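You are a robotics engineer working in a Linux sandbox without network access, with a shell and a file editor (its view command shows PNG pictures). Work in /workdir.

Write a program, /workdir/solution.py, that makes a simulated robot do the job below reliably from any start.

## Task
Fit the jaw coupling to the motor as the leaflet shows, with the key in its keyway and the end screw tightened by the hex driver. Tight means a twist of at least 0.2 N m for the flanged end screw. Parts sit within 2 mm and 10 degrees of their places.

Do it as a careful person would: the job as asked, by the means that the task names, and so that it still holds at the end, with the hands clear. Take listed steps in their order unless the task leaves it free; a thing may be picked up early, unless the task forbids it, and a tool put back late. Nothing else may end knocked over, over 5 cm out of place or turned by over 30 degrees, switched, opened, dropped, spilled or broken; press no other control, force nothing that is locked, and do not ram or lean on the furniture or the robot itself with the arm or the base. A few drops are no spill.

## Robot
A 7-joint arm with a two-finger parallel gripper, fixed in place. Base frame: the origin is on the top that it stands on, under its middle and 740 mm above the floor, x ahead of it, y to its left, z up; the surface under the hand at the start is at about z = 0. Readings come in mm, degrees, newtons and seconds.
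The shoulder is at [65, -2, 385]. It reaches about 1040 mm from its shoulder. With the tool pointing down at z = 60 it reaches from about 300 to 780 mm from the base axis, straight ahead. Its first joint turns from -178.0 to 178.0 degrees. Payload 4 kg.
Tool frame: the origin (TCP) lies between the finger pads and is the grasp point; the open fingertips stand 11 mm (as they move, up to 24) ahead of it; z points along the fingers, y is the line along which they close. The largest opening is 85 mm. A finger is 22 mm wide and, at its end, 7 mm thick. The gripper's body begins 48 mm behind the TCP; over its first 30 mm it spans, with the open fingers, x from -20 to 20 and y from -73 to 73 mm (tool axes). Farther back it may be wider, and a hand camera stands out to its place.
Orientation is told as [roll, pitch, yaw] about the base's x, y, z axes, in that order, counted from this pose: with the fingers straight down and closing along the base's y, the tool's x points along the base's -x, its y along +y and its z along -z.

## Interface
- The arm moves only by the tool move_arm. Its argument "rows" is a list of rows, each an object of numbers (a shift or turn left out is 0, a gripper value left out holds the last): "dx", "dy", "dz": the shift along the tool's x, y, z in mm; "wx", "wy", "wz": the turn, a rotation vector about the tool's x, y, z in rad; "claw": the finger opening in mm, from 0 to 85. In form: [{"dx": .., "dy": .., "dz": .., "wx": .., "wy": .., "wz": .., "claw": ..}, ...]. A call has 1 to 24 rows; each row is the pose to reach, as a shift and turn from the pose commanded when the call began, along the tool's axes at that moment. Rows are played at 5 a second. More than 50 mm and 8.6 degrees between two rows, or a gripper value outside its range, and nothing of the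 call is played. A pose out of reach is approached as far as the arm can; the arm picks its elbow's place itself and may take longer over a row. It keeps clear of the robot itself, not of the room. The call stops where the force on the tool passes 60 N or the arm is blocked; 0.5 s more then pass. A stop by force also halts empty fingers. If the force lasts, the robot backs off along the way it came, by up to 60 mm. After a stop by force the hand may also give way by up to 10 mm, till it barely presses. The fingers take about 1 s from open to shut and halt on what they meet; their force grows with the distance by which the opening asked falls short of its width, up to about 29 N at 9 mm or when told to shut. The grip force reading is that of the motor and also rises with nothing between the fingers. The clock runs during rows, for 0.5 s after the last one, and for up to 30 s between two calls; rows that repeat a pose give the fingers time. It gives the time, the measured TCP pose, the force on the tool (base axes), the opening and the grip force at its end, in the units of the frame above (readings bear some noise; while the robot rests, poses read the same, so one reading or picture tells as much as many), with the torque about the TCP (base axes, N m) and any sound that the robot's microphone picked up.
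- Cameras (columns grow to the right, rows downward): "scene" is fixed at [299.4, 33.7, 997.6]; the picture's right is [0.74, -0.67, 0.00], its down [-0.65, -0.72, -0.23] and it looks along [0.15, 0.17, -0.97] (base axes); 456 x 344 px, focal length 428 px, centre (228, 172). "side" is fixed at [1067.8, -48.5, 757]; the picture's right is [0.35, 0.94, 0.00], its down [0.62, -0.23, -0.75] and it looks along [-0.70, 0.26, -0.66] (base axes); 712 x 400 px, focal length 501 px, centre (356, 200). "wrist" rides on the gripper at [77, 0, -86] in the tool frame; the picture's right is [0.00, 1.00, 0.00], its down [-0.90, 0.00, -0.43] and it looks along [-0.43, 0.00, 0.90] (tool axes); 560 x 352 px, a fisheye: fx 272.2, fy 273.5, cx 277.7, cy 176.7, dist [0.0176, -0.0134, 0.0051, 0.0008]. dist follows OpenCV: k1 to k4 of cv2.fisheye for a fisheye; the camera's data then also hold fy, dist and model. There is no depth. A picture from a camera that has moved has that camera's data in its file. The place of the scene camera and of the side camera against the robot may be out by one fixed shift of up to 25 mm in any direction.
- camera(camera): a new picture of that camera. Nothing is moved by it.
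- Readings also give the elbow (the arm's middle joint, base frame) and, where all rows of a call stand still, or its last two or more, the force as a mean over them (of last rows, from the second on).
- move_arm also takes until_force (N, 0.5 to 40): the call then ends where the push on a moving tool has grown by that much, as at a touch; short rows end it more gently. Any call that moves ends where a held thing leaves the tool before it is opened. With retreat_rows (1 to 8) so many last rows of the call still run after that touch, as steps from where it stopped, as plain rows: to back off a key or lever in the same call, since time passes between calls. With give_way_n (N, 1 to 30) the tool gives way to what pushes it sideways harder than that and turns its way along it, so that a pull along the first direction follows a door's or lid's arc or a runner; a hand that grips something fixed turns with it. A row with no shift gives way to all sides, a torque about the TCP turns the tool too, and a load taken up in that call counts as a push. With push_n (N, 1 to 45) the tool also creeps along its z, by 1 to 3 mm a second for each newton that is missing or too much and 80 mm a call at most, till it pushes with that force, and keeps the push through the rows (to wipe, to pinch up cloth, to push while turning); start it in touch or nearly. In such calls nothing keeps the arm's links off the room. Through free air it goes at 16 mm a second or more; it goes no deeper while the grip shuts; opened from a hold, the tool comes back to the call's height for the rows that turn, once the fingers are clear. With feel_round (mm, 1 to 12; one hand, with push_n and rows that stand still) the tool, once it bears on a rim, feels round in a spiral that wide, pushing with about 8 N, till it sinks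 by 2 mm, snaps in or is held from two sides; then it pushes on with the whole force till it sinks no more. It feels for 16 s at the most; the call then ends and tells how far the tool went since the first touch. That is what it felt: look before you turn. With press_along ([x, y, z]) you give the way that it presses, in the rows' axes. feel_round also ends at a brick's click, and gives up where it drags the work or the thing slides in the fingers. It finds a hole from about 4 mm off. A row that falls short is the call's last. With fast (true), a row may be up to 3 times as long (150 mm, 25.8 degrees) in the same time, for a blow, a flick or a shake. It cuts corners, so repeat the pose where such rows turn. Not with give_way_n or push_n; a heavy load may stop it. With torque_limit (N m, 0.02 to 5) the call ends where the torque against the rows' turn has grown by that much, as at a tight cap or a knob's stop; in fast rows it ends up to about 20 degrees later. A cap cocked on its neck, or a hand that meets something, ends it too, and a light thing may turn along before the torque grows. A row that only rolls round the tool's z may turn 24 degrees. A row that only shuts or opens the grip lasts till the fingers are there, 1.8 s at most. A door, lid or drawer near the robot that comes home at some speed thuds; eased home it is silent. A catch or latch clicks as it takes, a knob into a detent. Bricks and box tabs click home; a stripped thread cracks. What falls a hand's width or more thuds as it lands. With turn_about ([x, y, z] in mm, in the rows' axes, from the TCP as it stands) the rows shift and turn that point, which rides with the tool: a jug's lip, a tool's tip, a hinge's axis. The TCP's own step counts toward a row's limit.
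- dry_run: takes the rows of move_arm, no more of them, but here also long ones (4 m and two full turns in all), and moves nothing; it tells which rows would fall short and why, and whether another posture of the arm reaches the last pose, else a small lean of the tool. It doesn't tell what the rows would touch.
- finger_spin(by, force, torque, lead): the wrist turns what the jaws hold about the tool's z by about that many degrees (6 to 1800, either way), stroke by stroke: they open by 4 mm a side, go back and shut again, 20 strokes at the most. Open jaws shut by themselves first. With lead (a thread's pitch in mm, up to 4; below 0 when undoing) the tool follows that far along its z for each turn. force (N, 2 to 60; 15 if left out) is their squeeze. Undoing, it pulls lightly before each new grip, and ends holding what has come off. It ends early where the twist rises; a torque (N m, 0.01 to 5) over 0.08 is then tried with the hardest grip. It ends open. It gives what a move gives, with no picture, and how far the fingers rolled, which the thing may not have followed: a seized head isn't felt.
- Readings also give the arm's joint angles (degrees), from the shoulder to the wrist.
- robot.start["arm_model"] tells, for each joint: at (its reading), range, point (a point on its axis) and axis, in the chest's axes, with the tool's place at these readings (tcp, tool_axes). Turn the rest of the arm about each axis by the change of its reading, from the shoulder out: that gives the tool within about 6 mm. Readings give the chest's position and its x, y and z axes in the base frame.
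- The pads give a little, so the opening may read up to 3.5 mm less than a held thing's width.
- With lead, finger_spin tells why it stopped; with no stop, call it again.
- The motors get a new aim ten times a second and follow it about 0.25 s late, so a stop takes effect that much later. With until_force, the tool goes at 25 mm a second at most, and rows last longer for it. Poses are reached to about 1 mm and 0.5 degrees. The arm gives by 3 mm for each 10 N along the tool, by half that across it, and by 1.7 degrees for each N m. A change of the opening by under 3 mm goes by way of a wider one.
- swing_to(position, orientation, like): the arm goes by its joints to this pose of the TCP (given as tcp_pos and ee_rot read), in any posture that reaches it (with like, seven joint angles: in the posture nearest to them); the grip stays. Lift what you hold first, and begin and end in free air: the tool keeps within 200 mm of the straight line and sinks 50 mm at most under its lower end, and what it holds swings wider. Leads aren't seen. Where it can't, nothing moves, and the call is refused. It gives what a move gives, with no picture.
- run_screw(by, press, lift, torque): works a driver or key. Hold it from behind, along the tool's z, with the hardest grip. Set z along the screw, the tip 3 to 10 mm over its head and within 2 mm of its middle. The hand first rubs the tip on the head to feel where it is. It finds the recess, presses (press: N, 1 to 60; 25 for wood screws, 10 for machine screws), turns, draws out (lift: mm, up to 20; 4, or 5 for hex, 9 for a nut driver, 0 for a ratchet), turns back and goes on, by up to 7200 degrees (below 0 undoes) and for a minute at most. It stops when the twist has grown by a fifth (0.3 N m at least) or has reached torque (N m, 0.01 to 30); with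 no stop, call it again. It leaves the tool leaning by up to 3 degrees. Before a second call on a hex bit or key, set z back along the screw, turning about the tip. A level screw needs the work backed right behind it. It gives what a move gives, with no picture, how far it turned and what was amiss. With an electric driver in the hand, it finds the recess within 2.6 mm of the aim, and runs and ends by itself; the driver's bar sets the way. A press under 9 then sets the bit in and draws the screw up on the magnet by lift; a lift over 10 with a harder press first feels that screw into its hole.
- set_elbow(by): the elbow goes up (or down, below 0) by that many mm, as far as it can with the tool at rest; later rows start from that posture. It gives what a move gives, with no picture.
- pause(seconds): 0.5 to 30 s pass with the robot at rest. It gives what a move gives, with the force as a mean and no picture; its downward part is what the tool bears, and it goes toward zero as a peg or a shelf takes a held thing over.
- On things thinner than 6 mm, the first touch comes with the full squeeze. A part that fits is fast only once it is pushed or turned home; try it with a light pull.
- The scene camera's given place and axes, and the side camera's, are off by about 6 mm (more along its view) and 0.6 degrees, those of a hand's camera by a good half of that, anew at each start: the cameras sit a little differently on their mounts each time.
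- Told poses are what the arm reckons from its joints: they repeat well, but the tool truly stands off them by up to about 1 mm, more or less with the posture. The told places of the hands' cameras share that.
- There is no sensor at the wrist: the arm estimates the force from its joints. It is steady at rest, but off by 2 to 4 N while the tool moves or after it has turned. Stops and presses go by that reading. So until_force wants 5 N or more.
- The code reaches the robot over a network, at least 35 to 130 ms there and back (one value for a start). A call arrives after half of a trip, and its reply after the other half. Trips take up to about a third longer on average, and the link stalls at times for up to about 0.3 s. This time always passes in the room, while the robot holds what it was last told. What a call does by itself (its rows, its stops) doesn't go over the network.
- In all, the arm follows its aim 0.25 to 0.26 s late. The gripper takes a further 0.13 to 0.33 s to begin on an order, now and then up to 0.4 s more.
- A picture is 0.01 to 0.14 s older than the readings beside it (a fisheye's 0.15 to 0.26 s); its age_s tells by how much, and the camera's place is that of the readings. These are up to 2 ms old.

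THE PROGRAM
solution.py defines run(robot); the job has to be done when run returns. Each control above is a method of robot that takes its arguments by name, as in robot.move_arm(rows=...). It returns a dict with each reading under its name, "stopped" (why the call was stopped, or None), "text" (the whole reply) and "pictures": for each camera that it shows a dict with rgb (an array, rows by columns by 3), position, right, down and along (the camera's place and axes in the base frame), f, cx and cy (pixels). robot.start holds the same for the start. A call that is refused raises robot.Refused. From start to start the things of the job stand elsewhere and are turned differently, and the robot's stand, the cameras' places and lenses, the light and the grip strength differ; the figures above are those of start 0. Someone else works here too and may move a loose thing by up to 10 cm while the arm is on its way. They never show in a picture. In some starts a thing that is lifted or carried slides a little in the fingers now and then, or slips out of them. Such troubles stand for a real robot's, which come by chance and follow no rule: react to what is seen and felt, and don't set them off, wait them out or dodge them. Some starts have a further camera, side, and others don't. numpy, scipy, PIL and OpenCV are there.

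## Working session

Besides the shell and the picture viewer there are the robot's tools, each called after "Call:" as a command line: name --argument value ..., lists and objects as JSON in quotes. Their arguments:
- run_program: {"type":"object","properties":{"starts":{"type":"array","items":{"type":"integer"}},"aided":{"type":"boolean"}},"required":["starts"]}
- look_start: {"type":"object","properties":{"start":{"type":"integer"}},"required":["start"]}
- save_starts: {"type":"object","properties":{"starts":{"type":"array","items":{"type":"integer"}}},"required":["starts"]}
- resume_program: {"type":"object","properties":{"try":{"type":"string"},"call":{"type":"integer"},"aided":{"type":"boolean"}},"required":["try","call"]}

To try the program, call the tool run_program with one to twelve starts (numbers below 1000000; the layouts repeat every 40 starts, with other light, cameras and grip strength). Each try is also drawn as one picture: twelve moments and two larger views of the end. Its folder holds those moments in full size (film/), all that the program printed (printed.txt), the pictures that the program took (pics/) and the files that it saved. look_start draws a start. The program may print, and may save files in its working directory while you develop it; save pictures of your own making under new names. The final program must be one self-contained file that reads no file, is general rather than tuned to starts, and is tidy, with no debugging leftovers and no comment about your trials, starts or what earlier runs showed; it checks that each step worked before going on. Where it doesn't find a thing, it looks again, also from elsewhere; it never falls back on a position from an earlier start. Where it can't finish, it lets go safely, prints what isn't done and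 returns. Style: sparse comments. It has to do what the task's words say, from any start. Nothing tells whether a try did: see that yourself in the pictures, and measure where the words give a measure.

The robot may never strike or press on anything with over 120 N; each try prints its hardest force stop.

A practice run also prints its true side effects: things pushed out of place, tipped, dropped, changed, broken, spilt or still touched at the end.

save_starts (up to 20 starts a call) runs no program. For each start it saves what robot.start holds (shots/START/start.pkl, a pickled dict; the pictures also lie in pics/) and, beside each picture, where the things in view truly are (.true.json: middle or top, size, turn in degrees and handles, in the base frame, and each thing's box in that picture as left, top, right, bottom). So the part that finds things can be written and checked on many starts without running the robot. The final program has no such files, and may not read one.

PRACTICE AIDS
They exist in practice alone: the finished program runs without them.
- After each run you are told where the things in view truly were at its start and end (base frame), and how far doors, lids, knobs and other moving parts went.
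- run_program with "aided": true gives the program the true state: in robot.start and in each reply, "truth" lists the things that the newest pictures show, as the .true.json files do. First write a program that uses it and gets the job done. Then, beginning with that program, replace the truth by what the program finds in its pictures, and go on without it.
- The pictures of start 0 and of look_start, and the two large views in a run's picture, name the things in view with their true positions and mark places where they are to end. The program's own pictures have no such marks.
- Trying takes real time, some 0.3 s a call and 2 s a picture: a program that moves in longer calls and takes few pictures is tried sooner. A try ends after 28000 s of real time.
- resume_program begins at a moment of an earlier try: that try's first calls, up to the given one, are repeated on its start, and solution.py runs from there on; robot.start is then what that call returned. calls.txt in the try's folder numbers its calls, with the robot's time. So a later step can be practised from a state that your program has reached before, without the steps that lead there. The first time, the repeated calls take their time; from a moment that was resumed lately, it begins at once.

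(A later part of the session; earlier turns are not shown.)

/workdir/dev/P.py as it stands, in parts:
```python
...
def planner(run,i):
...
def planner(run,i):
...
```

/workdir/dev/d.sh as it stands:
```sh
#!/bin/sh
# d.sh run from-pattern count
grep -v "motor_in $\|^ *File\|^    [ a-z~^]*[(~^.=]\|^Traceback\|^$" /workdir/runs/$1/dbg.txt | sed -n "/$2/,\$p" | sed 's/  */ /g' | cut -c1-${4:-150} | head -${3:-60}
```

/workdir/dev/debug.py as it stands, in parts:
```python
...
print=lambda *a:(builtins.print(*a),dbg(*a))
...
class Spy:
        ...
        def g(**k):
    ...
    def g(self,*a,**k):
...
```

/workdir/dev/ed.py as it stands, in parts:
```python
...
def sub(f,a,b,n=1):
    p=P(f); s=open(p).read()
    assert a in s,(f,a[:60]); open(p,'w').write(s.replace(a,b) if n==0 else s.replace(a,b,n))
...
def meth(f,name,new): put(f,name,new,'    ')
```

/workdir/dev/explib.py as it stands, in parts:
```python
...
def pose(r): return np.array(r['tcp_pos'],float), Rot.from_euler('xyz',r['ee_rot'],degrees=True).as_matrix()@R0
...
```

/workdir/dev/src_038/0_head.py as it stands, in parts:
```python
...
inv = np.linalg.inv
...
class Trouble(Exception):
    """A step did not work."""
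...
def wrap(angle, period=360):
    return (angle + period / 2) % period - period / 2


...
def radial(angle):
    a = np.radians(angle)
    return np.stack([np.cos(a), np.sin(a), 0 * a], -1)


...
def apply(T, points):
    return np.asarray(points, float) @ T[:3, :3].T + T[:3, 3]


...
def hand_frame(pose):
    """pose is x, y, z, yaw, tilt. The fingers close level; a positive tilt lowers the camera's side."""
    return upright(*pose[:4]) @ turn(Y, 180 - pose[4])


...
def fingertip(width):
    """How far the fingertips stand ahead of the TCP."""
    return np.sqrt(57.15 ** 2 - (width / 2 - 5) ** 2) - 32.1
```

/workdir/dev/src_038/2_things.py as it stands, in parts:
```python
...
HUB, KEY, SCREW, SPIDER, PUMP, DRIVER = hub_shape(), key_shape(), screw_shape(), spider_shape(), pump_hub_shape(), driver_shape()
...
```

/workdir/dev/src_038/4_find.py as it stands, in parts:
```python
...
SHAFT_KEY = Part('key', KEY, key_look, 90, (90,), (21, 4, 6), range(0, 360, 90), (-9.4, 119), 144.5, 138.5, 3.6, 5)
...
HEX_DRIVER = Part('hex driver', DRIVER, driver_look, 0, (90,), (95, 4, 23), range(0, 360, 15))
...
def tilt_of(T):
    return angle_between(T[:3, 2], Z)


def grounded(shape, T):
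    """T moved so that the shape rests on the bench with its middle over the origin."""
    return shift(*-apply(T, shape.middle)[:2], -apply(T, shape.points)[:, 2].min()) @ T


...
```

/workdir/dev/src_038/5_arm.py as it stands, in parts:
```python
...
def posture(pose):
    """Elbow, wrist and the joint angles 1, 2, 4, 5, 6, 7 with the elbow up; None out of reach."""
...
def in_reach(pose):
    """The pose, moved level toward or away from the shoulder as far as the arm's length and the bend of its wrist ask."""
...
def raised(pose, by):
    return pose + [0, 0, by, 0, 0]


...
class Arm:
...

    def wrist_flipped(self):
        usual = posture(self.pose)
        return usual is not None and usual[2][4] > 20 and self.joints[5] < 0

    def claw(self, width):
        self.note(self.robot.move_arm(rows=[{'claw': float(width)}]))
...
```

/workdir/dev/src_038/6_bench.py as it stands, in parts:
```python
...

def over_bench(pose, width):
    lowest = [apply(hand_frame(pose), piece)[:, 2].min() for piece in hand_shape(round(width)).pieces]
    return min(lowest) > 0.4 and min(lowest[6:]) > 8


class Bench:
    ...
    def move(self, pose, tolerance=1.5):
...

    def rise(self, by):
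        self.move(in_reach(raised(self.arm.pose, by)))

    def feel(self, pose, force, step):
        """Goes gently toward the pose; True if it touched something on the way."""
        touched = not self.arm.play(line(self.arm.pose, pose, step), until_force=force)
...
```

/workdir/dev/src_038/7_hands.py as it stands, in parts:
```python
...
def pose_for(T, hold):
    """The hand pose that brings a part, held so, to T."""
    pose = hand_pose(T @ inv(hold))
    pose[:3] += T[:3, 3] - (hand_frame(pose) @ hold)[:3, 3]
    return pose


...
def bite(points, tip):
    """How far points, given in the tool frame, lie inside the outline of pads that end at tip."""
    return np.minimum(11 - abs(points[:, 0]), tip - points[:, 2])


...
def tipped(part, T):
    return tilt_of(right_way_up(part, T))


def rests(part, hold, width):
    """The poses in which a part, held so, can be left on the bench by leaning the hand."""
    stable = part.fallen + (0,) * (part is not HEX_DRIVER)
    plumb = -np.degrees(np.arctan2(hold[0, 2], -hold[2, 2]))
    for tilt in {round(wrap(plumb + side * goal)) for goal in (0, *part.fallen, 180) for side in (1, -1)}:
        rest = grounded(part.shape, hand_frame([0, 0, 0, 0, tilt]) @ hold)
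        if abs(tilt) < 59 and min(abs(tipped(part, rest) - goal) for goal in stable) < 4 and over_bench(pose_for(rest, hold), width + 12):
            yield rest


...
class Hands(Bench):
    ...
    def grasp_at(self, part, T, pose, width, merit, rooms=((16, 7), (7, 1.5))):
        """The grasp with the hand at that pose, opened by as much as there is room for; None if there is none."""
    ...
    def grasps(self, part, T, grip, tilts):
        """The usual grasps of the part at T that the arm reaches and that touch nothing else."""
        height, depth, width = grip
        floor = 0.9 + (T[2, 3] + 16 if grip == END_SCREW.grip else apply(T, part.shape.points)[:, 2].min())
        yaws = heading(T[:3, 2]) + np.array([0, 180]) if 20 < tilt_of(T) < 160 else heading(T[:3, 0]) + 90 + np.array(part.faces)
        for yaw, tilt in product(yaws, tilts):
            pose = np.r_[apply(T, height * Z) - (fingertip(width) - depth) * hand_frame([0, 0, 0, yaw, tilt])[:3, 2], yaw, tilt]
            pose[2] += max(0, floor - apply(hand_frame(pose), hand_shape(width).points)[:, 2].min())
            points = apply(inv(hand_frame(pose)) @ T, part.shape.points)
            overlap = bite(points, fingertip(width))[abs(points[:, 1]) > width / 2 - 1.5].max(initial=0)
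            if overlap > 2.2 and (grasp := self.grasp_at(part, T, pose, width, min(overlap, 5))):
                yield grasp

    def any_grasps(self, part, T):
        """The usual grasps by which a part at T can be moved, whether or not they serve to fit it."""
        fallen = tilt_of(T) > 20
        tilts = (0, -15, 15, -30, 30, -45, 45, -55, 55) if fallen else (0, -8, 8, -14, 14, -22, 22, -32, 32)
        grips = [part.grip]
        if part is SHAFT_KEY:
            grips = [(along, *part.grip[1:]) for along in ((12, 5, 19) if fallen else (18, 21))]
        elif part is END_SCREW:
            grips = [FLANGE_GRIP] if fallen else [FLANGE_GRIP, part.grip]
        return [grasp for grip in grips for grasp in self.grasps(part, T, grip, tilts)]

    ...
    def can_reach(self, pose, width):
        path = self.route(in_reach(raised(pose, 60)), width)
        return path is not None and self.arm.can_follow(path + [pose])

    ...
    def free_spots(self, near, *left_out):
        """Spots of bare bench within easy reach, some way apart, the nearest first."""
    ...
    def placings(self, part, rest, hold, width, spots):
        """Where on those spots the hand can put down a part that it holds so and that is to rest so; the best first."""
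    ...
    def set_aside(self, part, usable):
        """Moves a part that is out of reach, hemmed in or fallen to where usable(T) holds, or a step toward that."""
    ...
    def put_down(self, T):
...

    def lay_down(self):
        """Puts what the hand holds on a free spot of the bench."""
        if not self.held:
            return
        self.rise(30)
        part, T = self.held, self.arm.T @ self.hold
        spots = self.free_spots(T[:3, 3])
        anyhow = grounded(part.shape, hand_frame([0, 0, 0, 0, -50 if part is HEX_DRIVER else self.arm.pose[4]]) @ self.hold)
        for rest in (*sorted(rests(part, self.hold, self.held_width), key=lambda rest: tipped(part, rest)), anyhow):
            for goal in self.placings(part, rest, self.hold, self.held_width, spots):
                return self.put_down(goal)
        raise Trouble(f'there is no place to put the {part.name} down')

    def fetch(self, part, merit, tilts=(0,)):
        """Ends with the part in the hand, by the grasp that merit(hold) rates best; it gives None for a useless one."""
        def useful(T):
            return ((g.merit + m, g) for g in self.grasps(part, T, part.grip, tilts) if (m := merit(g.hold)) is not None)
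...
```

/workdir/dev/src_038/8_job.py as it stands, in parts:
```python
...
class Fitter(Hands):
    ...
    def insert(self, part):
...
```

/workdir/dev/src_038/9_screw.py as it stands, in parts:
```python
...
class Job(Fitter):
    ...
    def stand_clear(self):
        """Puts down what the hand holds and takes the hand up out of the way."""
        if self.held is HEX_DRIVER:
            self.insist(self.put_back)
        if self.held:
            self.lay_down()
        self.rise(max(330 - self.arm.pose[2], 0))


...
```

```bash
cd /workdir/dev; cat src/4_find.py; cat debug.py; cat mk.sh e.sh ed.py L.py P.py
```

```text
# ---------------------------------------------------------------- finding things

class Plan:
    """A patch of the bench seen from above: what the views show on level planes over it, known things left out."""

    def __init__(self, views, centre, half, step, others=()):
        self.views, self.step = views, step
        ticks = np.arange(-half, half + step / 2, step)
        self.xy = np.stack(np.meshgrid(ticks, ticks), -1) + centre[:2]
        self.masks = [v.without(v.clear, [apply(T, p) for shape, T in others for p in shape.pieces]) for v in views]
        self.pixels = {}

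    def mean(self, colour, z, kernel):
        """The mean of a colour under the kernel round each spot, over the views that show it."""
        if z not in self.pixels:
            points = np.dstack([self.xy, np.full(self.xy.shape[:2], z)])
            pixels = [v.project(points).astype(np.float32) for v in self.views]
            self.pixels[z] = [(uv, View.sample(mask, uv)) for mask, uv in zip(self.masks, pixels)]
        total = sum(View.sample(v.colours[colour], uv) * ok for v, (uv, ok) in zip(self.views, self.pixels[z]))
        count = sum(ok for _, ok in self.pixels[z])
        kernel = (kernel / kernel.sum()).astype(np.float32)
        total, count = (cv2.filter2D(a, -1, kernel, borderType=cv2.BORDER_CONSTANT) for a in (total, count))
        return total.clip(0) / np.maximum(count, 0.2 * len(self.views) + 0.4)

    def offsets(self, reach):
        n = int(reach / self.step) + 1
        return np.mgrid[-n:n + 1, -n:n + 1][::-1].transpose(1, 2, 0) * self.step

    def ring(self, colour, z, inner, outer):
        r = norm(self.offsets(outer), axis=-1)
        return self.mean(colour, z, (r >= inner) & (r <= outer))

    def patch(self, colour, z, outline, yaw):
        local = rotated(self.offsets(norm(outline, axis=1).max()), -yaw)
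        return self.mean(colour, z, ((local >= outline.min(0)) & (local <= outline.max(0))).all(-1))

    def peaks(self, score, apart, least, most=4):
        score, found = score.copy(), []
        while len(found) < most and score.max() > least:
            at = np.unravel_index(score.argmax(), score.shape)
            found.append((float(score[at]), self.xy[at]))
            score[norm(self.xy - self.xy[at], axis=-1) < apart] = 0
        return found


def motor_spots(views, centre):
    plan = Plan(views, centre, 450, 5)
    score = plan.ring('grey', 116, 0, 44) * (1 - plan.ring('wood', 8, 0, 58)) * plan.ring('wood', 50, 105, 130) ** 2
    return plan.peaks(score, 80, 0.25)


def bare_spots(views, centre):
    plan = Plan(views, centre, 500, 10)
    return plan.xy[plan.ring('wood', 0, 0, 70) > 0.9]


def find_leaflet(views, centre, others):
    plan, best = Plan(views, centre, 600, 8, others), (0.3, None)
    for yaw in range(0, 360, 6):
        card = plan.patch('grey', 0, box(-205, 205, -90, -40), yaw) * plan.patch('grey', 100, box(-205, 205, -45, -20), yaw)
        beside = sum(plan.patch('wood', 0, box(x - 20, x + 20, -110, -60), yaw) for x in (-240, 240))
        score = card * plan.patch('wood', 0, box(-205, 205, -135, -103), yaw) * (beside + 0.5) / 2.5
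        for value, xy in plan.peaks(score, 1, best[0], 1):
            best = value, upright(*xy, 0, yaw)
    if best[1] is None:
        return None
    T = scan(LEAFLET, views, best[1], 16, 2, (0, -1.5, 1.5, -3, 3, -4.5, 4.5), others)[1]
    return slid(T, *fit(LEAFLET, views, lambda x, v: slid(T, *x), [4, 4, 2], (5, 3, 2), others))


def find_stand(views, centre, others):
    plan, best = Plan(views, centre, 440, 4, others), (0.35, None)
    for yaw in range(0, 360, 6):
        block = plan.patch('blue', 12, box(-133, 23, -20, 20), yaw) - plan.patch('blue', 12, box(-150, 40, -37, 37), yaw) / 2
        score = block * (1 + plan.ring('blue', 34, 0, 8) / 4 + plan.ring('orange', 110, 0, 10) / 2)
        for value, xy in plan.peaks(score, 1, best[0], 1):
            best = value, upright(*xy, 0, yaw)
    if best[1] is None:
        return None
    ways = best[1], best[1] @ upright(-110, 0, 0, 180)
    T = max((scan(STAND, views, T, 6, 1.5, (-4, -2, 0, 2, 4), others) for T in ways), key=lambda r: r[0])[1]
    return slid(T, *fit(STAND, views, lambda x, v: slid(T, *x), [3, 3, 2], others=others))


def calibrate(views, motor):
    """The error of the camera's mounting, and the motor's pose, that bring the views of the motor into accord."""
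    def place(x, v):
        return v.camera @ inv(v.told @ nudge(x[:6])) @ slid(motor, *x[6:])

    points, spread = MOTOR.edges[::10, :3], np.array([4, 4, 4, 0.5, 0.5, 0.5, 9, 9, 3])
    near = [(v, v.project(apply(scan(MOTOR, [v], motor, 12, 1)[1], points))) for v in views[:5]]
    rough = least_squares(lambda x: np.r_[np.ravel([v.project(apply(place(x, v), points)) - uv for v, uv in near]) / 10, x / spread],
                          np.zeros(9)).x
    x = rough + fit(MOTOR, views, lambda x, v: place(rough + x, v), spread, (5, 3, 2, 1.5, 1.2, 1.2))
    for v in views:
        v.remount(x[:6])
    turns = [slid(motor, x[6], x[7], x[8] + a) for a in (0, 90, 180, 270)]
    terminal_box = [(side, 57, 88) for side in (-10, 0, 10)]
    return x[:6], max(turns, key=lambda T: sum(View.sample(v.colours['blue'], v.project(apply(T, terminal_box))).sum() for v in views[:5]))


def hub_look(p):
    return p.ring('grey', 25, 12, 25) * (1 - p.ring('dark', 25, 12, 25)) * p.ring('wood', 20, 38, 48)


def key_look(p):
    standing = sum(p.ring('speck', z, 0, 2.6) for z in (6, 14, 22)) / 3 * (0.3 + p.ring('grey', 24, 0, 2.6)).clip(0, 1)
    lying = p.ring('speck', 6, 0, 2.6) * p.ring('grey', 6, 0, 2.6)
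    return np.maximum(standing, lying) * (1 - p.ring('grey', 10, 14, 19)) ** 3 * p.ring('wood', 10, 14, 19)


def screw_look(p):
    return np.maximum(p.ring('grey', 14, 0, 9), p.ring('dark', 14, 0, 9)) * p.ring('wood', 14, 17, 25) ** 2


def spider_look(p):
    return 1.4 * p.ring('red', 15, 12, 24) * (1 - p.ring('red', 15, 0, 9)) * p.ring('wood', 10, 32, 42)


def pump_look(p):
    return p.ring('dark', 39, 10, 25) * p.ring('wood', 30, 40, 50)


def driver_look(p):
    standing = p.ring('orange', 110, 0, 9) * p.ring('orange', 85, 0, 9) * (1 - p.ring('orange', 110, 45, 60))
    lying = p.ring('orange', 14, 0, 8) * (0.6 + p.ring('orange', 14, 8, 28)).clip(0, 1) * (1 - p.ring('orange', 14, 45, 60))
    return np.maximum(standing, lying)


@dataclass(eq=False)
class Part:
    name: str
    shape: Shape
    look: Callable        # how much each spot of a Plan looks like the part
    period: int           # the turn about its axis after which it looks the same; 0 if round
    fallen: tuple         # the tilts, other than upright, at which it can rest
    grip: tuple           # height of the pinch, how far the fingertips pass it, width
    faces: range          # the directions in which the fingers may close on it
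    seat: tuple = ()      # its place on the motor: y, z
    entry: float = 0.0    # height of its foot where it meets the assembly
    release: float = 0.0  # height of its foot where the fingers let go
    ease: float = 8.0     # how much they open then
    play: float = 2.6     # how far above its seat it may seem to stand


MOTOR_HUB = Part('motor hub', HUB, hub_look, 360, (90, 180), (12, 9, 54), range(15, 360, 30), (0, 119.5), 143.5, 119.5)
SHAFT_KEY = Part('key', KEY, key_look, 90, (90,), (21, 4, 6), range(0, 360, 90), (-9.4, 119), 144.5, 138.5, 3.6, 5)
END_SCREW = Part('end screw', SCREW, screw_look, 0, (57, 141, 180), (20, 3, 9), range(0, 360, 15), (0, 135.7), 143.5, 137, 5, 5)
COUPLING_SPIDER = Part('spider', SPIDER, spider_look, 60, (90,), (11.5, 4, 53), range(0, 360, 60), (0, 144.5), 158.5, 151.5)
PUMP_HUB = Part('pump hub', PUMP, pump_look, 120, (90, 180), (25, 9, 54), range(15, 360, 30), (0, 145), 159.5, 145)
HEX_DRIVER = Part('hex driver', DRIVER, driver_look, 0, (90,), (95, 4, 23), range(0, 360, 15))
FLANGE_GRIP = 15.7, 3, 24
PARTS = MOTOR_HUB, PUMP_HUB, COUPLING_SPIDER, END_SCREW, SHAFT_KEY
REVERSIBLE = SHAFT_KEY, COUPLING_SPIDER


def tilt_of(T):
    return angle_between(T[:3, 2], Z)


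def grounded(shape, T):
    """T moved so that the shape rests on the bench with its middle over the origin."""
    return shift(*-apply(T, shape.middle)[:2], -apply(T, shape.points)[:, 2].min()) @ T


def reversed_pose(shape, T):
    return T @ shift(*2 * shape.middle) @ turn(X, 180)


def right_way_up(part, T):
    return reversed_pose(part.shape, T) if part in REVERSIBLE and tilt_of(T) > 135 else T


def refine(part, views, T, others):
    in_stand = part is HEX_DRIVER and tilt_of(T) < 20
    spread = [2, 2, 8 if part.period or 20 < tilt_of(T) < 160 else 0.01, 0.01 if in_stand else 0.6]
    return slid(T, *fit(part.shape, views, lambda x, v: slid(T, *x), spread, others=others))


def matches(part, views, xy, tilt, others):
    """How well the part, resting at that tilt near xy, agrees with the views, and its pose."""
    rest = grounded(part.shape, turn(Y, tilt))
    if part is HEX_DRIVER:
        rest = shift(-35 * (tilt > 0), 0, 4 * (tilt == 0)) @ rest
    yaws = np.arange(0, (part.period or 1) if tilt % 180 == 0 else 180 if part in REVERSIBLE else 360, 10)
    T = max((scan(part.shape, views, upright(*xy, 0, a) @ rest, 7.5, 1.5, others=others) for a in yaws), key=lambda r: r[0])[1]
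    if tilt == 90 and part in (MOTOR_HUB, PUMP_HUB):
        T = max((T @ turn(Z, spin) for spin in range(0, 120, 5)), key=lambda S: agreement(part.shape, views, S[None], others)[0])
    T = refine(part, views, T, others)
    return agreement(part.shape, views, T[None], others)[0], T


def locate(part, views, centre, half, others, known=None):
    """The part's pose within that distance of the centre, or None. known is its tilt, if it is expected at the centre itself."""
    masks = [other for other in others if part is not HEX_DRIVER or other[0] in (LEAFLET, SPIDER)]
    plan, best = Plan(views, centre, half, 2.5, masks), (0.17, None)
    look = part.look(plan)
    spots, rests = plan.peaks(look, 20, 0.3, 3), list(zip((0, *part.fallen), (1, 0.95, 0.85, 0.8)))
    if known is not None:
        spots.insert(0, (max(look[norm(plan.xy - centre[:2], axis=-1) < 5].max(), 0.33), centre[:2]))
        rests = [(min((0, *part.fallen), key=lambda tilt: abs(tilt - known)), 1)]
    for likeness, xy in spots:
        near = sorted(views, key=lambda v: norm(v.eye[:2] - xy) - 1000 * v.shows(v.project([[*xy, 10]]))[0])[:5]
        for tilt, odds in rests:
            if likeness * odds > best[0]:
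                value, T = matches(part, near, xy, tilt, others)
                best = max(best, (likeness * odds * value, T), key=lambda r: r[0])
    return best[1]


def like(part, T, old):
    """Of the poses that look the same as T, the one nearest to old."""
    same = [T @ turn(Z, a) for a in np.arange(0, 360, part.period or 2)]
    if part in REVERSIBLE:
        same += [reversed_pose(part.shape, S) for S in same]
    return min(same, key=lambda S: turned(S, old))


# ---------------------------------------------------------------- finding a part that has fallen on the motor

def directions(step, most=180):
    """Pairs of tilt and heading that lie about that many degrees apart."""
    return [(tilt, yaw) for tilt in range(0, most + 1, step)
            for yaw in np.linspace(0, 360, int(360 / step * np.sin(np.radians(tilt))) + 1, endpoint=False)]


def block(centre, step, *counts):
    return centre + step * np.stack(np.meshgrid(*(np.arange(-n, n + 1) for n in counts), indexing='ij'), -1)


def changed_spots(shape, views, news, motor, former):
    """Where about the motor the views agree that something of the shape's size has changed, other than at its former place."""
    grid = block(apply(motor, 108 * Z), 3, 42, 42, 35)
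    shown = np.sort([View.sample(new, v.project(grid)) for v, new in zip(views, news)], axis=0)[-3:].prod(0)
    shown[MOTOR.distance(apply(inv(motor), grid.reshape(-1, 3))).reshape(shown.shape) < -1] = 0
    size = np.ptp(shape.points, axis=0).prod() ** (1 / 3)
    score = uniform_filter(shown, round(size / 3), mode='constant') * (norm(grid - former, axis=-1) > 20 + size)
    for _ in range(4):
        if score.max() > 0.15:
            spot = grid[np.unravel_index(score.argmax(), score.shape)]
            score[norm(grid - spot, axis=-1) < 15 + size / 2] = 0
            yield spot


def vote(part, views, news, spot):
    """The poses near the spot, at any tilt, in which the part's edges meet the most new edges of the views."""
    shape, step, slack = part.shape, 1.5, 10
    reach = int(norm(shape.points - shape.middle, axis=1).max() / step) + 2
    grid = block(spot, step, *[reach + slack] * 3)
    ways = np.array([(turn(Z, yaw) @ turn(Y, tilt))[:3, 2] for tilt, yaw in directions(22, 90)])
    evidence = np.zeros((len(ways), *grid.shape[:3]), np.float32)
    for v, new in zip(views, news):
        uv = v.project(grid)
        for volume, normal in zip(evidence, v.trace(np.c_[0 * ways, ways], shift(*spot))[1]):
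            volume += View.sample(cv2.dilate(v.clarity(v.tensor, np.float32(normal)) * new, np.ones((3, 3))), uv) / len(views)
    found, n = [], 2 * slack + 1
    for tilt, spin in product(range(0, 181, 10), range(0, min(part.period, 120) or 1, 10)):
        lean = turn(Y, tilt) @ turn(Z, spin) @ shift(*-shape.middle)
        edges = shape.seen_from(apply(inv(lean), 200 * Z))
        some = edges[::len(edges) // 70 + 1]
        for T in (turn(Z, yaw) @ lean for t, yaw in directions(10, 90 if part in REVERSIBLE else 180) if t == tilt):
            cells = (apply(T, some[:, :3]) / step).round().astype(int) + reach
            kinds = abs(some[:, 3:] @ T[:3, :3].T @ ways.T).argmax(1)
            total = sum(evidence[k, x:x + n, y:y + n, z:z + n] for k, (x, y, z) in zip(kinds, cells))
            offset = step * (np.array(np.unravel_index(total.argmax(), total.shape)) - slack)
            found.append(((total.max() / len(some) - 0.25) * len(edges), shift(*spot + offset) @ T))
    return [T for _, T in sorted(found, key=lambda f: -f[0])[:12]]


def settle(part, views, T, others):
    """T fitted to the views, free to move and turn in every way."""
    def place(x, v):
        return T @ shift(*part.shape.middle) @ nudge(x) @ shift(*-part.shape.middle)

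    return place(fit(part.shape, views, place, [2, 2, 2, 6, 6, 6 if part.period else 0.01], (4, 3, 2, 1.5, 1.2), others), None)


def rummage(part, views, before, motor, former, others):
    """The pose of a part that has come to rest anyhow on or against the motor since the views before, or None."""
    news = [v.novelty(old, apply(motor, MOTOR.edges[:, :3])) for v, old in zip(views, before)]

    def worth(T):
        seen = [(v, new, e) for v, new in zip(views, news) if len(e := v.edges_of(part.shape, T, others))]
        return sum((v.support(e, T) * View.sample(new, v.trace(e, T)[0]) - 0.33).sum() for v, new, e in seen) / len(views)

    def buried(T):
        core = apply(T, 0.7 * part.shape.points + 0.3 * part.shape.middle)
        return (np.min([shape.distance(apply(inv(place), core)) for shape, place in others], axis=0) < -1).mean() > 0.6

    votes = [T for spot in changed_spots(part.shape, views, news, motor, former) for T in vote(part, views, news, spot)]
    poses = [T for T in (settle(part, views, T, others) for T in votes) if not buried(T)]
    poses += [settle(part, views, motor @ upright(0, *part.seat), others)] if part.seat else []
    if not poses:
        return None
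    T = max(poses, key=worth)
    if part is MOTOR_HUB:
        T = max((T @ turn(Z, spin) for spin in (0, 120, 240)), key=worth)
    return right_way_up(part, T) if worth(T) > 0.04 * len(part.shape.edges) else None


# ---- development logging
import pickle,builtins,traceback,functools
np.set_printoptions(precision=2,suppress=True,linewidth=200)
print=lambda *a:(builtins.print(*a),dbg(*a))
OUT=open('dbg.txt','w'); LOG=[]; STATE={'truth':{},'calls':0,'t':0,'ctx':[]}
def dbg(*a): builtins.print('%4d %5.0f'%(STATE['calls'],STATE['t']),'  '*len(STATE['ctx']),*a,file=OUT,flush=True)
TRUE={'motor hub':('motor hub',19.5),'key':('shaft key',12),'end screw':('flanged end screw',11.25),'spider':('coupling spider',7.5),'pump hub':('pump hub',19.5),'hex driver':('hex driver',67)}
class Spy:
    def __init__(s,r): s._r=r; s.start=r.start; s.Refused=r.Refused
    def __getattr__(s,n):
        f=getattr(s._r,n)
        def g(**k):
            r=f(**k); STATE['calls']+=1; STATE['t']=r.get('t',STATE['t'])
            if n=='camera':
                STATE['truth']={t['name']:t for t in r.get('truth') or []}; STATE['pic']=r['pictures']['wrist']
            if r.get('stopped') and 'as much as was asked' not in r['stopped']: dbg('STOP',n,r['stopped'][:150],r.get('tcp_pos'),r.get('ft_force'),r.get('width'))
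            if n=='dry_run' and 'row' in str(r.get('would fall short')): dbg('DRY',r['text'][:130])
            for key in r:
                if 'sound' in key or 'heard' in key: dbg('SOUND',key,r[key])
            return r
        return g
def err(part,T):
    n,h=TRUE[part.name]; t=STATE['truth'].get(n)
    if not t or T is None: return '-'
    d=apply(T,[0,0,h])-t['centre']; d=turn(Z,-JOB.arm.pose[3])[:3,:3]@d
    return 'err%s yaw%.0f tilt %.0f/%s'%(d.round(1),wrap(heading(T[:3,0])-t['yaw'],part.period) if part.period else 0,angle_between(T[:3,2],Z),t['tilt'])
def short(x):
    if isinstance(x,Part): return x.name
    if isinstance(x,Grasp): return 'grasp(%s w%d o%d)'%(to_polar(pose_for(JOB.where[x.part.shape],x.hold)).round() if hasattr(x,'part') else '',x.width,x.opening)
    if isinstance(x,np.ndarray): return str(x[:3,3].round(1))+' y%.0f'%heading(x[:3,0]) if x.shape==(4,4) else str(x.round(1))
    if isinstance(x,(list,tuple)): return '('+','.join(short(i) for i in x)+')'
    if isinstance(x,float): return '%.2f'%x
    if isinstance(x,View): return 'v'
    return '' if callable(x) else str(x)
def trace(cls,name,after=None,enter=False):
    if not hasattr(cls,name): return
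    f=getattr(cls,name)
    def g(self,*a,**k):
        if enter: dbg(name,*map(short,a))
        STATE['ctx'].append(name+':'+next((p.name for p in a if isinstance(p,Part)),''))
        try: r=f(self,*a,**k)
        except Trouble as e:
            STATE['ctx'].pop()
            if not hasattr(e,'seen'): e.seen=1; dbg('TROUBLE in',name,e)
            raise
        except Exception as e:
            STATE['ctx'].pop()
            if not hasattr(e,'seen'): e.seen=1; dbg('CRASH',traceback.format_exc()[-500:])
            raise
        STATE['ctx'].pop()
        if after: dbg('<'+name,after(self,r,*a))
        return r
    setattr(cls,name,g)
_look=Arm.look
def look(self):
    v=_look(self)
    LOG.append(dict(ctx=list(STATE['ctx']),pic=STATE['pic'],T=self.T.copy(),w=self.width,truth=STATE['truth'],mount=self.mount.copy(),call=STATE['calls'],
        where={n:JOB.where[s].copy() for n,s in globals().items() if isinstance(s,Shape) and s in JOB.where},held=JOB.held and JOB.held.name,hold=None if JOB.hold is None else JOB.hold.copy()))
    return v
Arm.look=look
trace(Job,'survey',lambda s,r:'mount %s motor %s '%(s.arm.mount,short(s.where[MOTOR]))+' '.join('%s %s;'%(p.name,short(s.where.get(p.shape))) for p in (*PARTS,HEX_DRIVER)))
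trace(Job,'mount',None,True)
for n in ('set_aside','search','put_down','tighten','put_back','regrip','run_down','insert','engage','take_again','lay_down','turn_back'): trace(Job,n,None,True)
trace(Job,'grip',lambda s,r,p,g:'%s polar %s w %.1f/%d'%(r,to_polar(s.arm.pose).round(),s.arm.width,g.opening))
trace(Job,'follow',lambda s,r,p,v:'#%d %s %s'%(len(LOG)-1,r,err(p,s.where.get(p.shape))))
trace(Job,'inspect_hold',lambda s,r,*a:'#%d hold %s pitch %.1f %s a%.2f'%(len(LOG)-1,s.hold[:3,3],np.degrees(np.arctan2(s.hold[0,2],-s.hold[2,2])),err(s.held,s.arm.T@s.hold),agreement(s.held.shape,[r],(r.hand@s.hold)[None],s.others())[0]))
trace(Job,'motor_in',lambda s,r,v:turn(Z,-s.arm.pose[3])[:3,:3]@(r-s.where[MOTOR])[:3,3] if s.held else '')
trace(Job,'twist',lambda s,r,*a:'%s tip %s rel %.0f w %.1f t7 %.2f F %s'%(a,s.tip(),to_polar(s.arm.pose)[3],s.arm.width,s.arm.twist,s.arm.force))
trace(Job,'enter',lambda s,r,h,y:'%s head %s tip %s'%(r,h,s.tip()))
trace(Job,'offset_of',lambda s,r,p,v:short(r)+' '+str([(t['centre'],t['yaw'],t['tilt']) for k,t in STATE['truth'].items() if k==TRUE[p.name][0]]))
trace(Job,'regrip',lambda s,r,t:'tilt %.1f hold %s %s'%(s.driver_tilt(),s.hold[:3,3],err(s.held,s.arm.T@s.hold)))
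trace(Job,'touch',lambda s,r,p,*a:'%.1f for %.1f'%(r,p[2]))
trace(Job,'examine',lambda s,r,p,*a:'#%d %s %s'%(len(LOG)-1,r,err(p,s.where.get(p.shape))))
trace(Job,'feel',lambda s,r,p,*a:'%s left %s foot %s F %s'%(r,(s.arm.pose-p)[:3],(s.arm.T@JOB.hold)[2,3].round(1) if JOB.held else '',s.arm.force))
_init=Job.__init__
def init(self,robot):
    global JOB; JOB=self; _init(self,robot)
Job.__init__=init
_run=run
def run(robot):
    try: _run(Spy(robot))
    except Exception as e: dbg(traceback.format_exc()); builtins.print('ENDED',repr(e))
    finally: pickle.dump(LOG,open('log.pkl','wb'))
trace(Job,'sight_tip',lambda s,r,*a:'#%d hold %s %s'%(len(LOG)-1,s.hold[:3,3],err(s.held,s.arm.T@s.hold)))
trace(Job,'examine_motor',lambda s,r,p:'#%d %s %s true %s'%(len(LOG)-1,r,err(p,s.where.get(p.shape)),[(apply(inv(s.where[MOTOR]),t['centre']).round(),t['tilt']) for k,t in STATE['truth'].items() if k==TRUE[p.name][0]]))
trace(Job,'is_home',lambda s,r,p:r); trace(Job,'odd_grasp',lambda s,r,p,T:r and (r.width,r.opening,r.merit)); trace(Job,'newly_on_motor',lambda s,r,p,v:err(p,r)); trace(Job,'round_motor',lambda s,r:'#%d %s'%(len(LOG)-1,[int(bool(v)) for v in r]))
trace(Arm,'unwind',None,True)
#!/bin/sh
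cd /workdir; if [ "$1" = final ]; then cat dev/src/*.py > solution.py; else cat dev/src/*.py dev/debug.py $1 > solution.py; fi; python3 -m py_compile solution.py && wc -l solution.py
#!/bin/sh
# e.sh run from n [extra-exclude]
./d.sh $1 "$2" 3000 400 | grep -v "motor_in\|twist\|<feel\|Trouble:\|round_motor\|inspect_hold\|search\|follow\|SOUND\|^ *[0-9]* [0-9]* \(mount\|insert\|put_down\|turn_back\|engage\)\|sight_tip\|<touch${4:+\\|$4}" | sed 's/array//g; s/the commanded pose is now the measured one//; s/ *\([][()]\) */\1/g; s/^ //; s/^\([0-9]*\) [0-9]*/\1/' | cut -c1-${5:-125} | head -$3
import re
def P(f): return f if f.startswith('/') else '/workdir/dev/src/'+f+('' if f.endswith('.py') else '.py')
def sub(f,a,b,n=1):
    p=P(f); s=open(p).read()
    assert a in s,(f,a[:60]); open(p,'w').write(s.replace(a,b) if n==0 else s.replace(a,b,n))
def put(f,name,new,indent=''):
    """replace def/class name with new text"""
    p=P(f); s=open(p).read()
    m=re.search(r'^%s(def|class) %s\b'%(indent,name),s,re.M); assert m,(f,name)
    e=re.search(r'^ {0,%d}\S'%len(indent),s[m.end():].split('\n',1)[1],re.M)
    rest=s[m.end():].split('\n',1)[1]; tail=rest[e.start():] if e else ''
    body=rest[:e.start()] if e else rest; blank=body[len(body.rstrip('\n'))+1:]
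    open(p,'w').write(s[:m.start()]+(new.strip('\n')+'\n'+blank if new else '')+tail)
def meth(f,name,new): put(f,name,new,'    ')
import glob,pickle,time,sys
exec(''.join(open(f).read() for f in sorted(glob.glob('/workdir/dev/src/*.py'))))
from mont import mont
np.set_printoptions(precision=2,suppress=True,linewidth=170)
def load(run,tags=None,mount=np.zeros(6)):
    out=[]
    for tag,pic,T,w,truth in pickle.load(open(f'/workdir/runs/{run}/log.pkl','rb')):
        if tags and tag not in tags: continue
        v=View(pic,T,w,mount); v.tag=tag; v.rgb=pic['rgb']; v.truth={t['name']:t for t in truth or []}; out.append(v)
    return out
def zoom(v,centre,half,size=480,pts=None,gamma=1,col=(0,255,0)):
    k=size/2/half; m=v.project(centre)-half
    im=cv2.warpAffine(np.ascontiguousarray(v.rgb[...,::-1]),np.array([[k,0,-k*m[0]],[0,k,-k*m[1]]]),(size,size),flags=cv2.INTER_CUBIC)
    if gamma!=1: im=(255*(im/255.)**gamma).astype(np.uint8)
    if pts is not None:
        for p in (v.project(pts)-m)*k: cv2.circle(im,(int(round(p[0]*16)),int(round(p[1]*16))),16,col,-1,cv2.LINE_AA,4)
    return im
M0=np.array([1.88,0.43,-3.8,-0.49,0.23,-0.3])
def xload(run,name,w=85):
    pic,(p,R)=pickle.load(open(f'/workdir/runs/{run}_start0/x_{name}.pkl','rb')); T=shift(*p); T[:3,:3]=R
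    v=View(pic,T,w,M0); v.rgb=pic['rgb']; v.tag=name; return v
def over(v,shape,T,half,size=480,gamma=1,others=()):
    return zoom(v,apply(T,shape.points.mean(0)),half,size,apply(T,v.edges_of(shape,T,others)[:,:3]),gamma)
BY={p.name:p for p in (*PARTS,HEX_DRIVER)}
TRUE={'motor hub':('motor hub',19.5),'key':('shaft key',12),'end screw':('flanged end screw',11.25),'spider':('coupling spider',7.5),'pump hub':('pump hub',19.5),'hex driver':('hex driver',67)}
_L={}
def log(run):
    if run not in _L: _L[run]=pickle.load(open(f'/workdir/runs/{run}/log.pkl','rb'))
    return _L[run]
def V(run,i):
    e=log(run)[i]; v=View(e['pic'],e['T'],e['w'],log(run)[-1]['mount']); v.rgb=e['pic']['rgb']; v.truth=e['truth']; v.e=e
    v.where={globals()[k]:T for k,T in e['where'].items()}; v.held=BY.get(e['held']); v.hold=e['hold']; v.tag=f'{run[4:]}#{i}'
    return v
def oth(v,*out): return [(s,T) for s,T in v.where.items() if s not in out]
def trueT(v,part):
    n,h=TRUE[part.name]; t=v.truth[n]; return upright(*t['centre'],t['yaw'])@shift(z=-h)
from F import *
def planner(run,i):
    v=V(run,i); j=Job.__new__(Job); j.arm=A(); j.held=None; j.where=dict(v.where); j.last_seen={}
    vs=[V(run,k) for k,e in enumerate(log(run)) if e['ctx'][:1]==['survey:']]
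    j.bare=bare_spots(vs,j.where[MOTOR][:3,3])
    j.can_reach=lambda p,w:True; j.rise=lambda h:0
    def grip(part,g): print(' grasp',to_polar(pose_for(j.where[part.shape],g.hold)).round(),g.width,g.opening,pinch_of(g.hold,21)[2].round(1)); j.hold=squared(part,g.hold); j.part=part; return True
    def put(goal):
        print(' put',to_polar(pose_for(goal,j.hold)).round(),goal[:3,3],tilt_of(goal).round()); j.where[j.part.shape]=right_way_up(j.part,goal)
    j.grip=grip; j.put_down=put
    return j,v
def topdown(j,size=500,half=400,extra=()):
    im=np.full((size,size,3),255,np.uint8); c=np.array([450,0]); k=size/2/half
    for s,T in list(j.where.items())+list(extra):
        for p in s.pieces:
            q=apply(T,p); uv=(np.c_[-(q[:,1]-c[1]),-(q[:,0]-c[0])]*k+size/2).astype(np.int32)
            cv2.polylines(im,[cv2.convexHull(uv)],True,(0,0,0),1)
    return im
def seen(j,run,i,part):
    vs=[V(run,k) for k in (i-2,i-1,i)]; j.where[part.shape]=locate(part,vs,np.array(vs[-1].truth[TRUE[part.name][0]]['centre']),60,j.others(part.shape)); return j.where[part.shape]
_pl=planner
def planner(run,i):
    j,v=_pl(run,i); g0=j.grip; j.astray=None
    def grip(part,g):
        g0(part,g); j.held=part; j.held_width=g.width; j.arm.pose=pose_for(j.where.pop(part.shape),g.hold); j.arm.T=hand_frame(j.arm.pose); j.astray=None; return True
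    p0=j.put_down
    def put(goal): p0(goal); j.held=None
    j.grip=grip; j.put_down=put; j.comes_free=lambda:True
    return j,v
```

```bash
cd /workdir/dev; ls ../runs | tail -14 | tr '\n' ' '; ./d.sh 039_start8 "mount key" 45 190
```

```text
038_start37 038_start38 039_start13 039_start15 039_start16 039_start21 039_start25 039_start30 039_start33 039_start38 039_start39 039_start5 039_start6 039_start8  131 172 mount key
 131 172 set_aside key 
 132 172 <odd_grasp (np.float64(24.523248455950892), np.float64(31.523248455950892), np.float64(7.191986485596784))
 136 190 <follow #28 True err[ 0.1 -1. 0.3] yaw-1 tilt 90/90
 139 193 <follow #29 True err[ 0.1 -1. 0.4] yaw-1 tilt 90/90
 144 199 <feel False left [0.69 0.61 0.25] foot F [1.3 1. 0.5]
 151 205 <grip True polar [562. -19. 26. -81. 0.] w 23.5/31
 152 206 <feel False left [-0.7 0.3 0.6] foot 14.2 F [-1.3 -0.3 -3.3]
 153 207 lay_down
 154 208 put_down [ 594.1 -277.5 3. ] y-29
 160 216 TROUBLE in put_down the way is blocked
 160 216 Trouble: the way is blocked.
 160 216 mount key
 164 219 <inspect_hold #31 hold [-4.04 10.74 21.97] pitch -89.6 err[-0.8 -1.3 1.1] yaw-32 tilt 90/90 a0.29
 164 219 insert key
 164 219 lay_down
 168 223 put_down [ 594.1 -277.5 3. ] y-29
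 174 229 TROUBLE in put_down the way is blocked
 174 229 Trouble: the way is blocked.
 174 229 mount key
 180 234 <inspect_hold #32 hold [-4.33 10.74 21.88] pitch -89.7 err[-0.1 -1.6 0.9] yaw-14 tilt 90/90 a0.39
 180 234 insert key
 180 234 lay_down
 185 239 put_down [ 594.1 -277.5 3. ] y-29
 191 245 TROUBLE in put_down the way is blocked
 191 245 Trouble: the way is blocked.
 191 245 mount key
 199 252 <inspect_hold #33 hold [-3.99 10.74 21.99] pitch -89.6 err[-0.5 -1.3 0.6] yaw-8 tilt 90/89 a0.58
 199 252 insert key
 199 252 lay_down
 204 257 put_down [ 594.1 -277.5 3. ] y-29
 210 263 TROUBLE in put_down the way is blocked
 210 263 Trouble: the way is blocked.
 210 263 mount key
 217 270 TROUBLE in mount the arm does not get to its goal
 217 270 Trouble: the arm does not get to its goal.
 217 270 mount key
 223 275 TROUBLE in mount the arm does not get to its goal
 223 275 Trouble: the arm does not get to its goal.
 223 275 lay_down
 229 280 TROUBLE in lay_down the arm does not get to its goal
 229 280 Trouble: the arm does not get to its goal.
 229 280 lay_down
 237 288 TROUBLE in lay_down the arm does not get to its goal
 237 288 Trouble: the arm does not get to its goal.
```

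```bash
cd /workdir/dev; cat t21.py; cat F.py; cat d.sh; cat st.py | head -30
```

```text
from P import *
r='039_start8'; k=[k for k,e in enumerate(log(r)) if e['call']>132][0]
j,v=planner(r,k); T=j.where[KEY]; print(T[:3,3].round(),tilt_of(T).round(),heading(T[:3,2]).round())
gs=j.any_grasps(SHAFT_KEY,T); print(len(gs),len(j.free_spots(T[:3,3],KEY)))
print([(s is LEAFLET,s is STAND,P[:2,3].round(),heading(P[:3,0]).round()) for s,P in j.where.items() if s in (LEAFLET,STAND)])
cv2.imwrite('/tmp/a.png',np.hstack([cv2.resize(topdown(j,500,300),(352,352)),v.rgb[...,::-1]]))
from L import *
import L as LL
class A: pass
def fake(v):
    j=Job.__new__(Job); j.where=dict(v.where); j.arm=A(); j.arm.look=lambda:v; j.arm.T=v.hand; j.arm.pose=hand_pose(v.hand); j.arm.width=v.width; j.held=v.held; j.held_width=v.width; j.hold=j.taken=v.hold.copy(); return j
def err(v,part,T):
    n,h=TRUE[part.name]; t=v.truth.get(n)
    if not t: return '-'
    d=turn(Z,-hand_pose(v.hand)[3])[:3,:3]@(apply(T,[0,0,h])-t['centre'])
    return '%s y%.0f t%.0f/%d'%(d.round(1),wrap(heading(T[:3,0])-t['yaw'],part.period) if part.period else 0,tilt_of(T),t['tilt'])
#!/bin/sh
# d.sh run from-pattern count
grep -v "motor_in $\|^ *File\|^    [ a-z~^]*[(~^.=]\|^Traceback\|^$" /workdir/runs/$1/dbg.txt | sed -n "/$2/,\$p" | sed 's/  */ /g' | cut -c1-${4:-150} | head -${3:-60}
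"""st.py run call -> prints python text that restores the Job state logged last before that call"""
import sys,pickle,numpy as np
run,call=sys.argv[1],int(sys.argv[2])
L=pickle.load(open(f'/workdir/runs/{run}/log.pkl','rb'))
e=[x for x in L if x['call']<=call][-1]; n=[x for x in L if x['call']>call]
print('def restore(robot):\n    job=Job(robot); job.arm.mount=np.array(%r)'%L[-1]['mount'].tolist())
for k,T in e['where'].items(): print('    job.where[%s]=np.array(%r)'%(k,T.round(5).tolist()))
if e['held']:
    print('    job.held=[p for p in (*PARTS,HEX_DRIVER) if p.name==%r][0]; job.hold=job.taken=np.array(%r); job.held_width=job.arm.width'%(e['held'],e['hold'].round(6).tolist()))
print('    return job')
```

```bash
cd /workdir/dev; cat > /tmp/e1.py <<'EOF'
import sys; sys.path.insert(0,'/workdir/dev')
from ed import *
meth('5_arm','wrist_flipped','''
    def wrist_flipped(self):
        usual = posture(self.pose)
        return usual is not None and abs(self.pose[4]) < 20 and usual[2][4] > 20 and self.joints[5] < 0
''')
meth('6_bench','rise','''
    def rise(self, by):
        """Goes straight up, but no higher than into free air."""
        self.move(in_reach(raised(self.arm.pose, np.clip(FREE_AIR - self.arm.pose[2], 0, by))))
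''')
sub('6_bench','def over_bench(','FREE_AIR = 330\n\n\ndef over_bench(')
sub('9_screw','self.rise(max(330 - self.arm.pose[2], 0))','self.rise(FREE_AIR)')
meth('7_hands','lay_down','''
    def lay_down(self):
        """Puts what the hand holds on a free spot of the bench."""
        if not self.held:
            return
        self.rise(30)
        part, hold, width = self.held, self.hold, self.held_width
        spots = self.free_spots(self.arm.pose)
        stable = sorted(rests(part, hold, width), key=lambda rest: tipped(part, rest) + abs(pose_for(rest, hold)[4]) / 9)
        tilts = (-50, 50) if part is HEX_DRIVER else (self.arm.pose[4], 0)
        for rest in stable + [grounded(part.shape, hand_frame([0, 0, 0, 0, tilt]) @ hold) for tilt in tilts]:
            for goal in islice(self.placings(part, rest, hold, width, spots), 8):
                if self.can_reach(pose_for(goal, hold), width):
                    return self.put_down(goal)
        raise Trouble(f'there is no place to put the {part.name} down')
''')
sub('7_hands',"for tilt in {round(wrap(plumb + side * goal)) for goal in (0, *part.fallen, 180) for side in (1, -1)}:",
 "tilts = {round(wrap(plumb + side * goal)) for goal in (0, *part.fallen, 180) for side in (1, -1)}\n    for tilt in (0,) if abs(hold[1, 2]) > 0.9 else tilts:")
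sub('7_hands','''            overlap = bite(points, fingertip(width))[abs(points[:, 1]) > width / 2 - 1.5].max(initial=0)
            if overlap > 2.2 and (grasp := self.grasp_at(part, T, pose, width, min(overlap, 5))):
''','''            points, level = points[abs(points[:, 1]) > width / 2 - 1.5], radial(yaw) @ hand_frame(pose)[:3, :3]
            overlaps = [bite(points + off * level, fingertip(width)).max(initial=0) for off in (0, -2.5, 2.5)]
            if overlaps[0] > 2.2 and (grasp := self.grasp_at(part, T, pose, width, min(overlaps[0], 5) + min(*overlaps, 3.5))):
''')
sub('7_hands','((12, 5, 19) if fallen','((12, 10, 14, 5, 19) if fallen')
EOF
python3 /tmp/e1.py; cat t17.py; cat > t22.py <<'EOF'
from P import *
for r in ('039_start33','039_start15','039_start39','039_start8'):
    ks=[k for k,e in enumerate(log(r)) if e['ctx'][-2:]==['grip:key','follow:key'] or (e['ctx'] and e['ctx'][-1]=='grip:key')]
    done=set()
    for k in ks:
        e=log(r)[k]; T=e['where'].get('KEY')
        if T is None or tilt_of(T)<60 or tuple((T[:2,3]/20).round()) in done: continue
        done.add(tuple((T[:2,3]/20).round()))
        j,v=planner(r,k); print(r,k,T[:3,3].round(),tilt_of(T).round())
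        g0=j.grip
        def grip(part,g):
            P_=pose_for(j.where[KEY],g.hold); c=apply(hand_frame(P_),[(11,0,fingertip(6)),(-11,0,fingertip(6))]); c=c[c[:,2].argmin()]
            print('  corner in key frame',apply(inv(j.where[KEY]),c).round(1)); return g0(part,g)
        j.grip=grip
        t=time.time()
        try: j.set_aside(SHAFT_KEY,lambda T:tilt_of(T)<10)
        except Trouble as x: print(x)
        print('  %.1fs'%(time.time()-t))
EOF
timeout 500 python3 -u t22.py
```

```text
from P import *
r='036_start15'
j,v=planner(r,65); seen(j,r,65,HEX_DRIVER)
for k in range(3):
    t=time.time()
    T=j.where[DRIVER]
    useful=lambda T:[g for g in j.grasps(HEX_DRIVER,T,HEX_DRIVER.grip,(0,-10,10,16,22,28,34,40,-46,-52)) if -11<j.driver_tilt(g.hold)<46]
    if useful(T): print('usable'); break
    j.set_aside(HEX_DRIVER,lambda g:bool(useful(g))); print('%.1f s'%(time.time()-t))
039_start33 35 [545.  34.   3.] 90.0
  corner in key frame [ 2.1 -0.   0.1]
 grasp [477.   4.  26.   1. -45.] 6 22 5.0
 put [451.  -1.  34.   1.  45.] [487.5  -10.28  24.  ] 180.0
  1.0s
039_start33 41 [ 580. -104.    3.] 90.0
  corner in key frame [ 2.1  0.  23.9]
 grasp [523.  -8.  26. -79. -45.] 6 22 19.0
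 put [474. -10.  34.  40.  45.] [507.5  -90.28   0.  ] 0.0
  0.8s
039_start33 48 [469. -12.   3.] 90.0
  corner in key frame [ 2.1  0.  23. ]
 grasp [421.  -2.  26.   3.   0.] 6 22 12.0
 put [450.  -6.  26.  36.   0.] [497.11 -56.28   3.  ] 90.0
  1.8s
039_start33 52 [496. -57.   3.] 90.0
  corner in key frame [ 2.1 -0.  11. ]
 grasp [437.  -8.  24.  38. -55.] 6 22 14.0
 put [463.  -7.  27.   7.  35.] [497.5  -60.28  24.  ] 180.0
  0.7s
039_start33 86 [534. -91.   3.] 90.0
  corner in key frame [2.1 0.  0.1]
 grasp [473. -11.  26.  11. -45.] 6 22 5.0
 put [504.  -9.  34.  39.  45.] [537.5  -90.28  24.  ] 180.0
  0.6s
039_start33 120 [564. -51.   3.] 90.0
  corner in key frame [ 2.1 -0.  11. ]
 grasp [504.  -6.  24.   6. -55.] 6 22 14.0
 put [479.  -2.  27.   2.  35.] [517.5  -20.28  24.  ] 180.0
  0.8s
039_start33 138 [571. -50.   3.] 90.0
  corner in key frame [ 2.1 -0.  11. ]
 grasp [510.  -6.  24.   5. -55.] 6 22 14.0
 put [479.  -2.  27.   2.  35.] [517.5  -20.28  24.  ] 180.0
  0.8s
039_start33 248 [591. -71.   3.] 90.0
  corner in key frame [ 2.1  0.  11. ]
 grasp [533.  -8.  24.  27. -55.] 6 22 14.0
 put [449.  -1.  27.   1.  35.] [487.5  -10.28  24.  ] 180.0
  0.7s
039_start33 260 [595. -70.   3.] 90.0
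  corner in key frame [ 2.1  0.  11. ]
 grasp [537.  -8.  24.  26. -55.] 6 22 14.0
 put [449.  -1.  27.   1.  35.] [487.5  -10.28  24.  ] 180.0
  0.7s
039_start33 282 [574. -71.   3.] 90.0
  corner in key frame [ 2.1  0.  11. ]
 grasp [516.  -8.  24.   8. -55.] 6 22 14.0
 put [506. -11.  27.  41.  35.] [ 537.5  -110.28   24.  ] 180.0
  0.6s
039_start15 54 [464. 203.   3.] 90.0
  corner in key frame [ 2.1  0.  23. ]
 grasp [464.  27.  26.   5.   0.] 6 22 12.0
 put [509.  28.  26.   2.   0.] [498.93 233.35   3.  ] 90.0
  0.7s
039_start15 58 [494. 244.   3.] 90.0
  corner in key frame [ 2.1  0.  11. ]
 grasp [495.  29.  24.   1. -55.] 6 22 14.0
 put [513.  29.  27.   1.  35.] [489.32 239.35  24.  ] 180.0
  0.6s
039_start15 230 [509. 206.   3.] 90.0
  corner in key frame [ 2.1  0.  13. ]
 grasp [476.  27.  24. -50. -55.] 6 22 10.0
 put [503.  27.  27.   3.  35.] [489.32 219.35   0.  ] 0.0
  0.9s
039_start15 236 [511. 205.   3.] 90.0
  corner in key frame [ 2.1  0.  13. ]
 grasp [477.  27.  24. -50. -55.] 6 22 10.0
 put [503.  27.  27.   3.  35.] [489.32 219.35   0.  ] 0.0
  0.9s
039_start15 264 [545. 276.   3.] 90.0
  corner in key frame [ 2.1 -0.  13. ]
 grasp [531.  30.  24.   0. -55.] 6 22 10.0
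 put [527.  29.  27.  31.  35.] [509.32 239.35   0.  ] 0.0
  0.6s
039_start15 270 [526. 265.   3.] 90.0
  corner in key frame [ 2.1  0.  11. ]
 grasp [533.  30.  24.   0. -55.] 6 22 14.0
 put [508.  28.  27.   2.  35.] [489.32 229.35  24.  ] 180.0
  0.6s
039_start15 282 [531. 267.   3.] 90.0
  corner in key frame [ 2.1 -0.  11. ]
 grasp [538.  30.  24.  -2. -55.] 6 22 14.0
 put [508.  28.  27.   2.  35.] [489.32 229.35  24.  ] 180.0
  0.6s
039_start15 300 [535. 291.   3.] 90.0
  corner in key frame [ 2.1 -0.  11. ]
 grasp [554.  32.  24. -14. -55.] 6 22 14.0
 put [524.  31.  27.  29.  35.] [499.32 249.35  24.  ] 180.0
  0.6s
039_start15 324 [550. 285.   3.] 90.0
  corner in key frame [ 2.1  0.  11. ]
 grasp [564.  30.  24.   2. -55.] 6 22 14.0
 put [532.  30.  27.  30.  35.] [509.32 249.35  24.  ] 180.0
  0.6s
039_start15 335 [515. 119.   3.] 90.0
  corner in key frame [ 2.1  0.  23.9]
 grasp [468.  19.  26. -89. -45.] 6 22 19.0
 put [439.  30.  34.  -0.  45.] [419.32 209.35   0.  ] 0.0
  1.2s
039_start15 341 [478. 180.   3.] 90.0
  corner in key frame [ 2.1  0.  23. ]
 grasp [452.  25.  26. 105.   0.] 6 22 12.0
 put [523.  28.  26.   2.   0.] [508.93 243.35   3.  ] 90.0
  1.2s
039_start15 375 [513. 248.   3.] 90.0
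  corner in key frame [ 2.1  0.  11. ]
 grasp [513.  29.  24.   2. -55.] 6 22 14.0
 put [481.  27.  27.   3.  35.] [469.32 209.35  24.  ] 180.0
  0.6s
039_start39 28 [508.  62.   3.] 90.0
  corner in key frame [ 2.1  0.  30. ]
 grasp [467.   9.  26.  38.   0.] 6 22 19.0
 put [379.  16.  26. -46.   0.] [407.61 116.47   3.  ] 90.0
  1.9s
039_start39 32 [410.  99.   3.] 90.0
  corner in key frame [ 2.1  0.  11. ]
 grasp [361.  15.  24.  45. -55.] 6 22 14.0
 put [383.  15.  27. -15.  35.] [408.   100.47  24.  ] 180.0
  0.7s
039_start8 28 [ 578. -184.    3.] 90.0
  corner in key frame [  2.9 -14.1   6.4]
 grasp [561. -19.  25. -81.   0.] 24.523248455950892 31.523248455950892 10.5
 put [604. -27.  25.  -3.   0.] [ 590.86 -279.55    3.  ] 90.0
  7.7s
```

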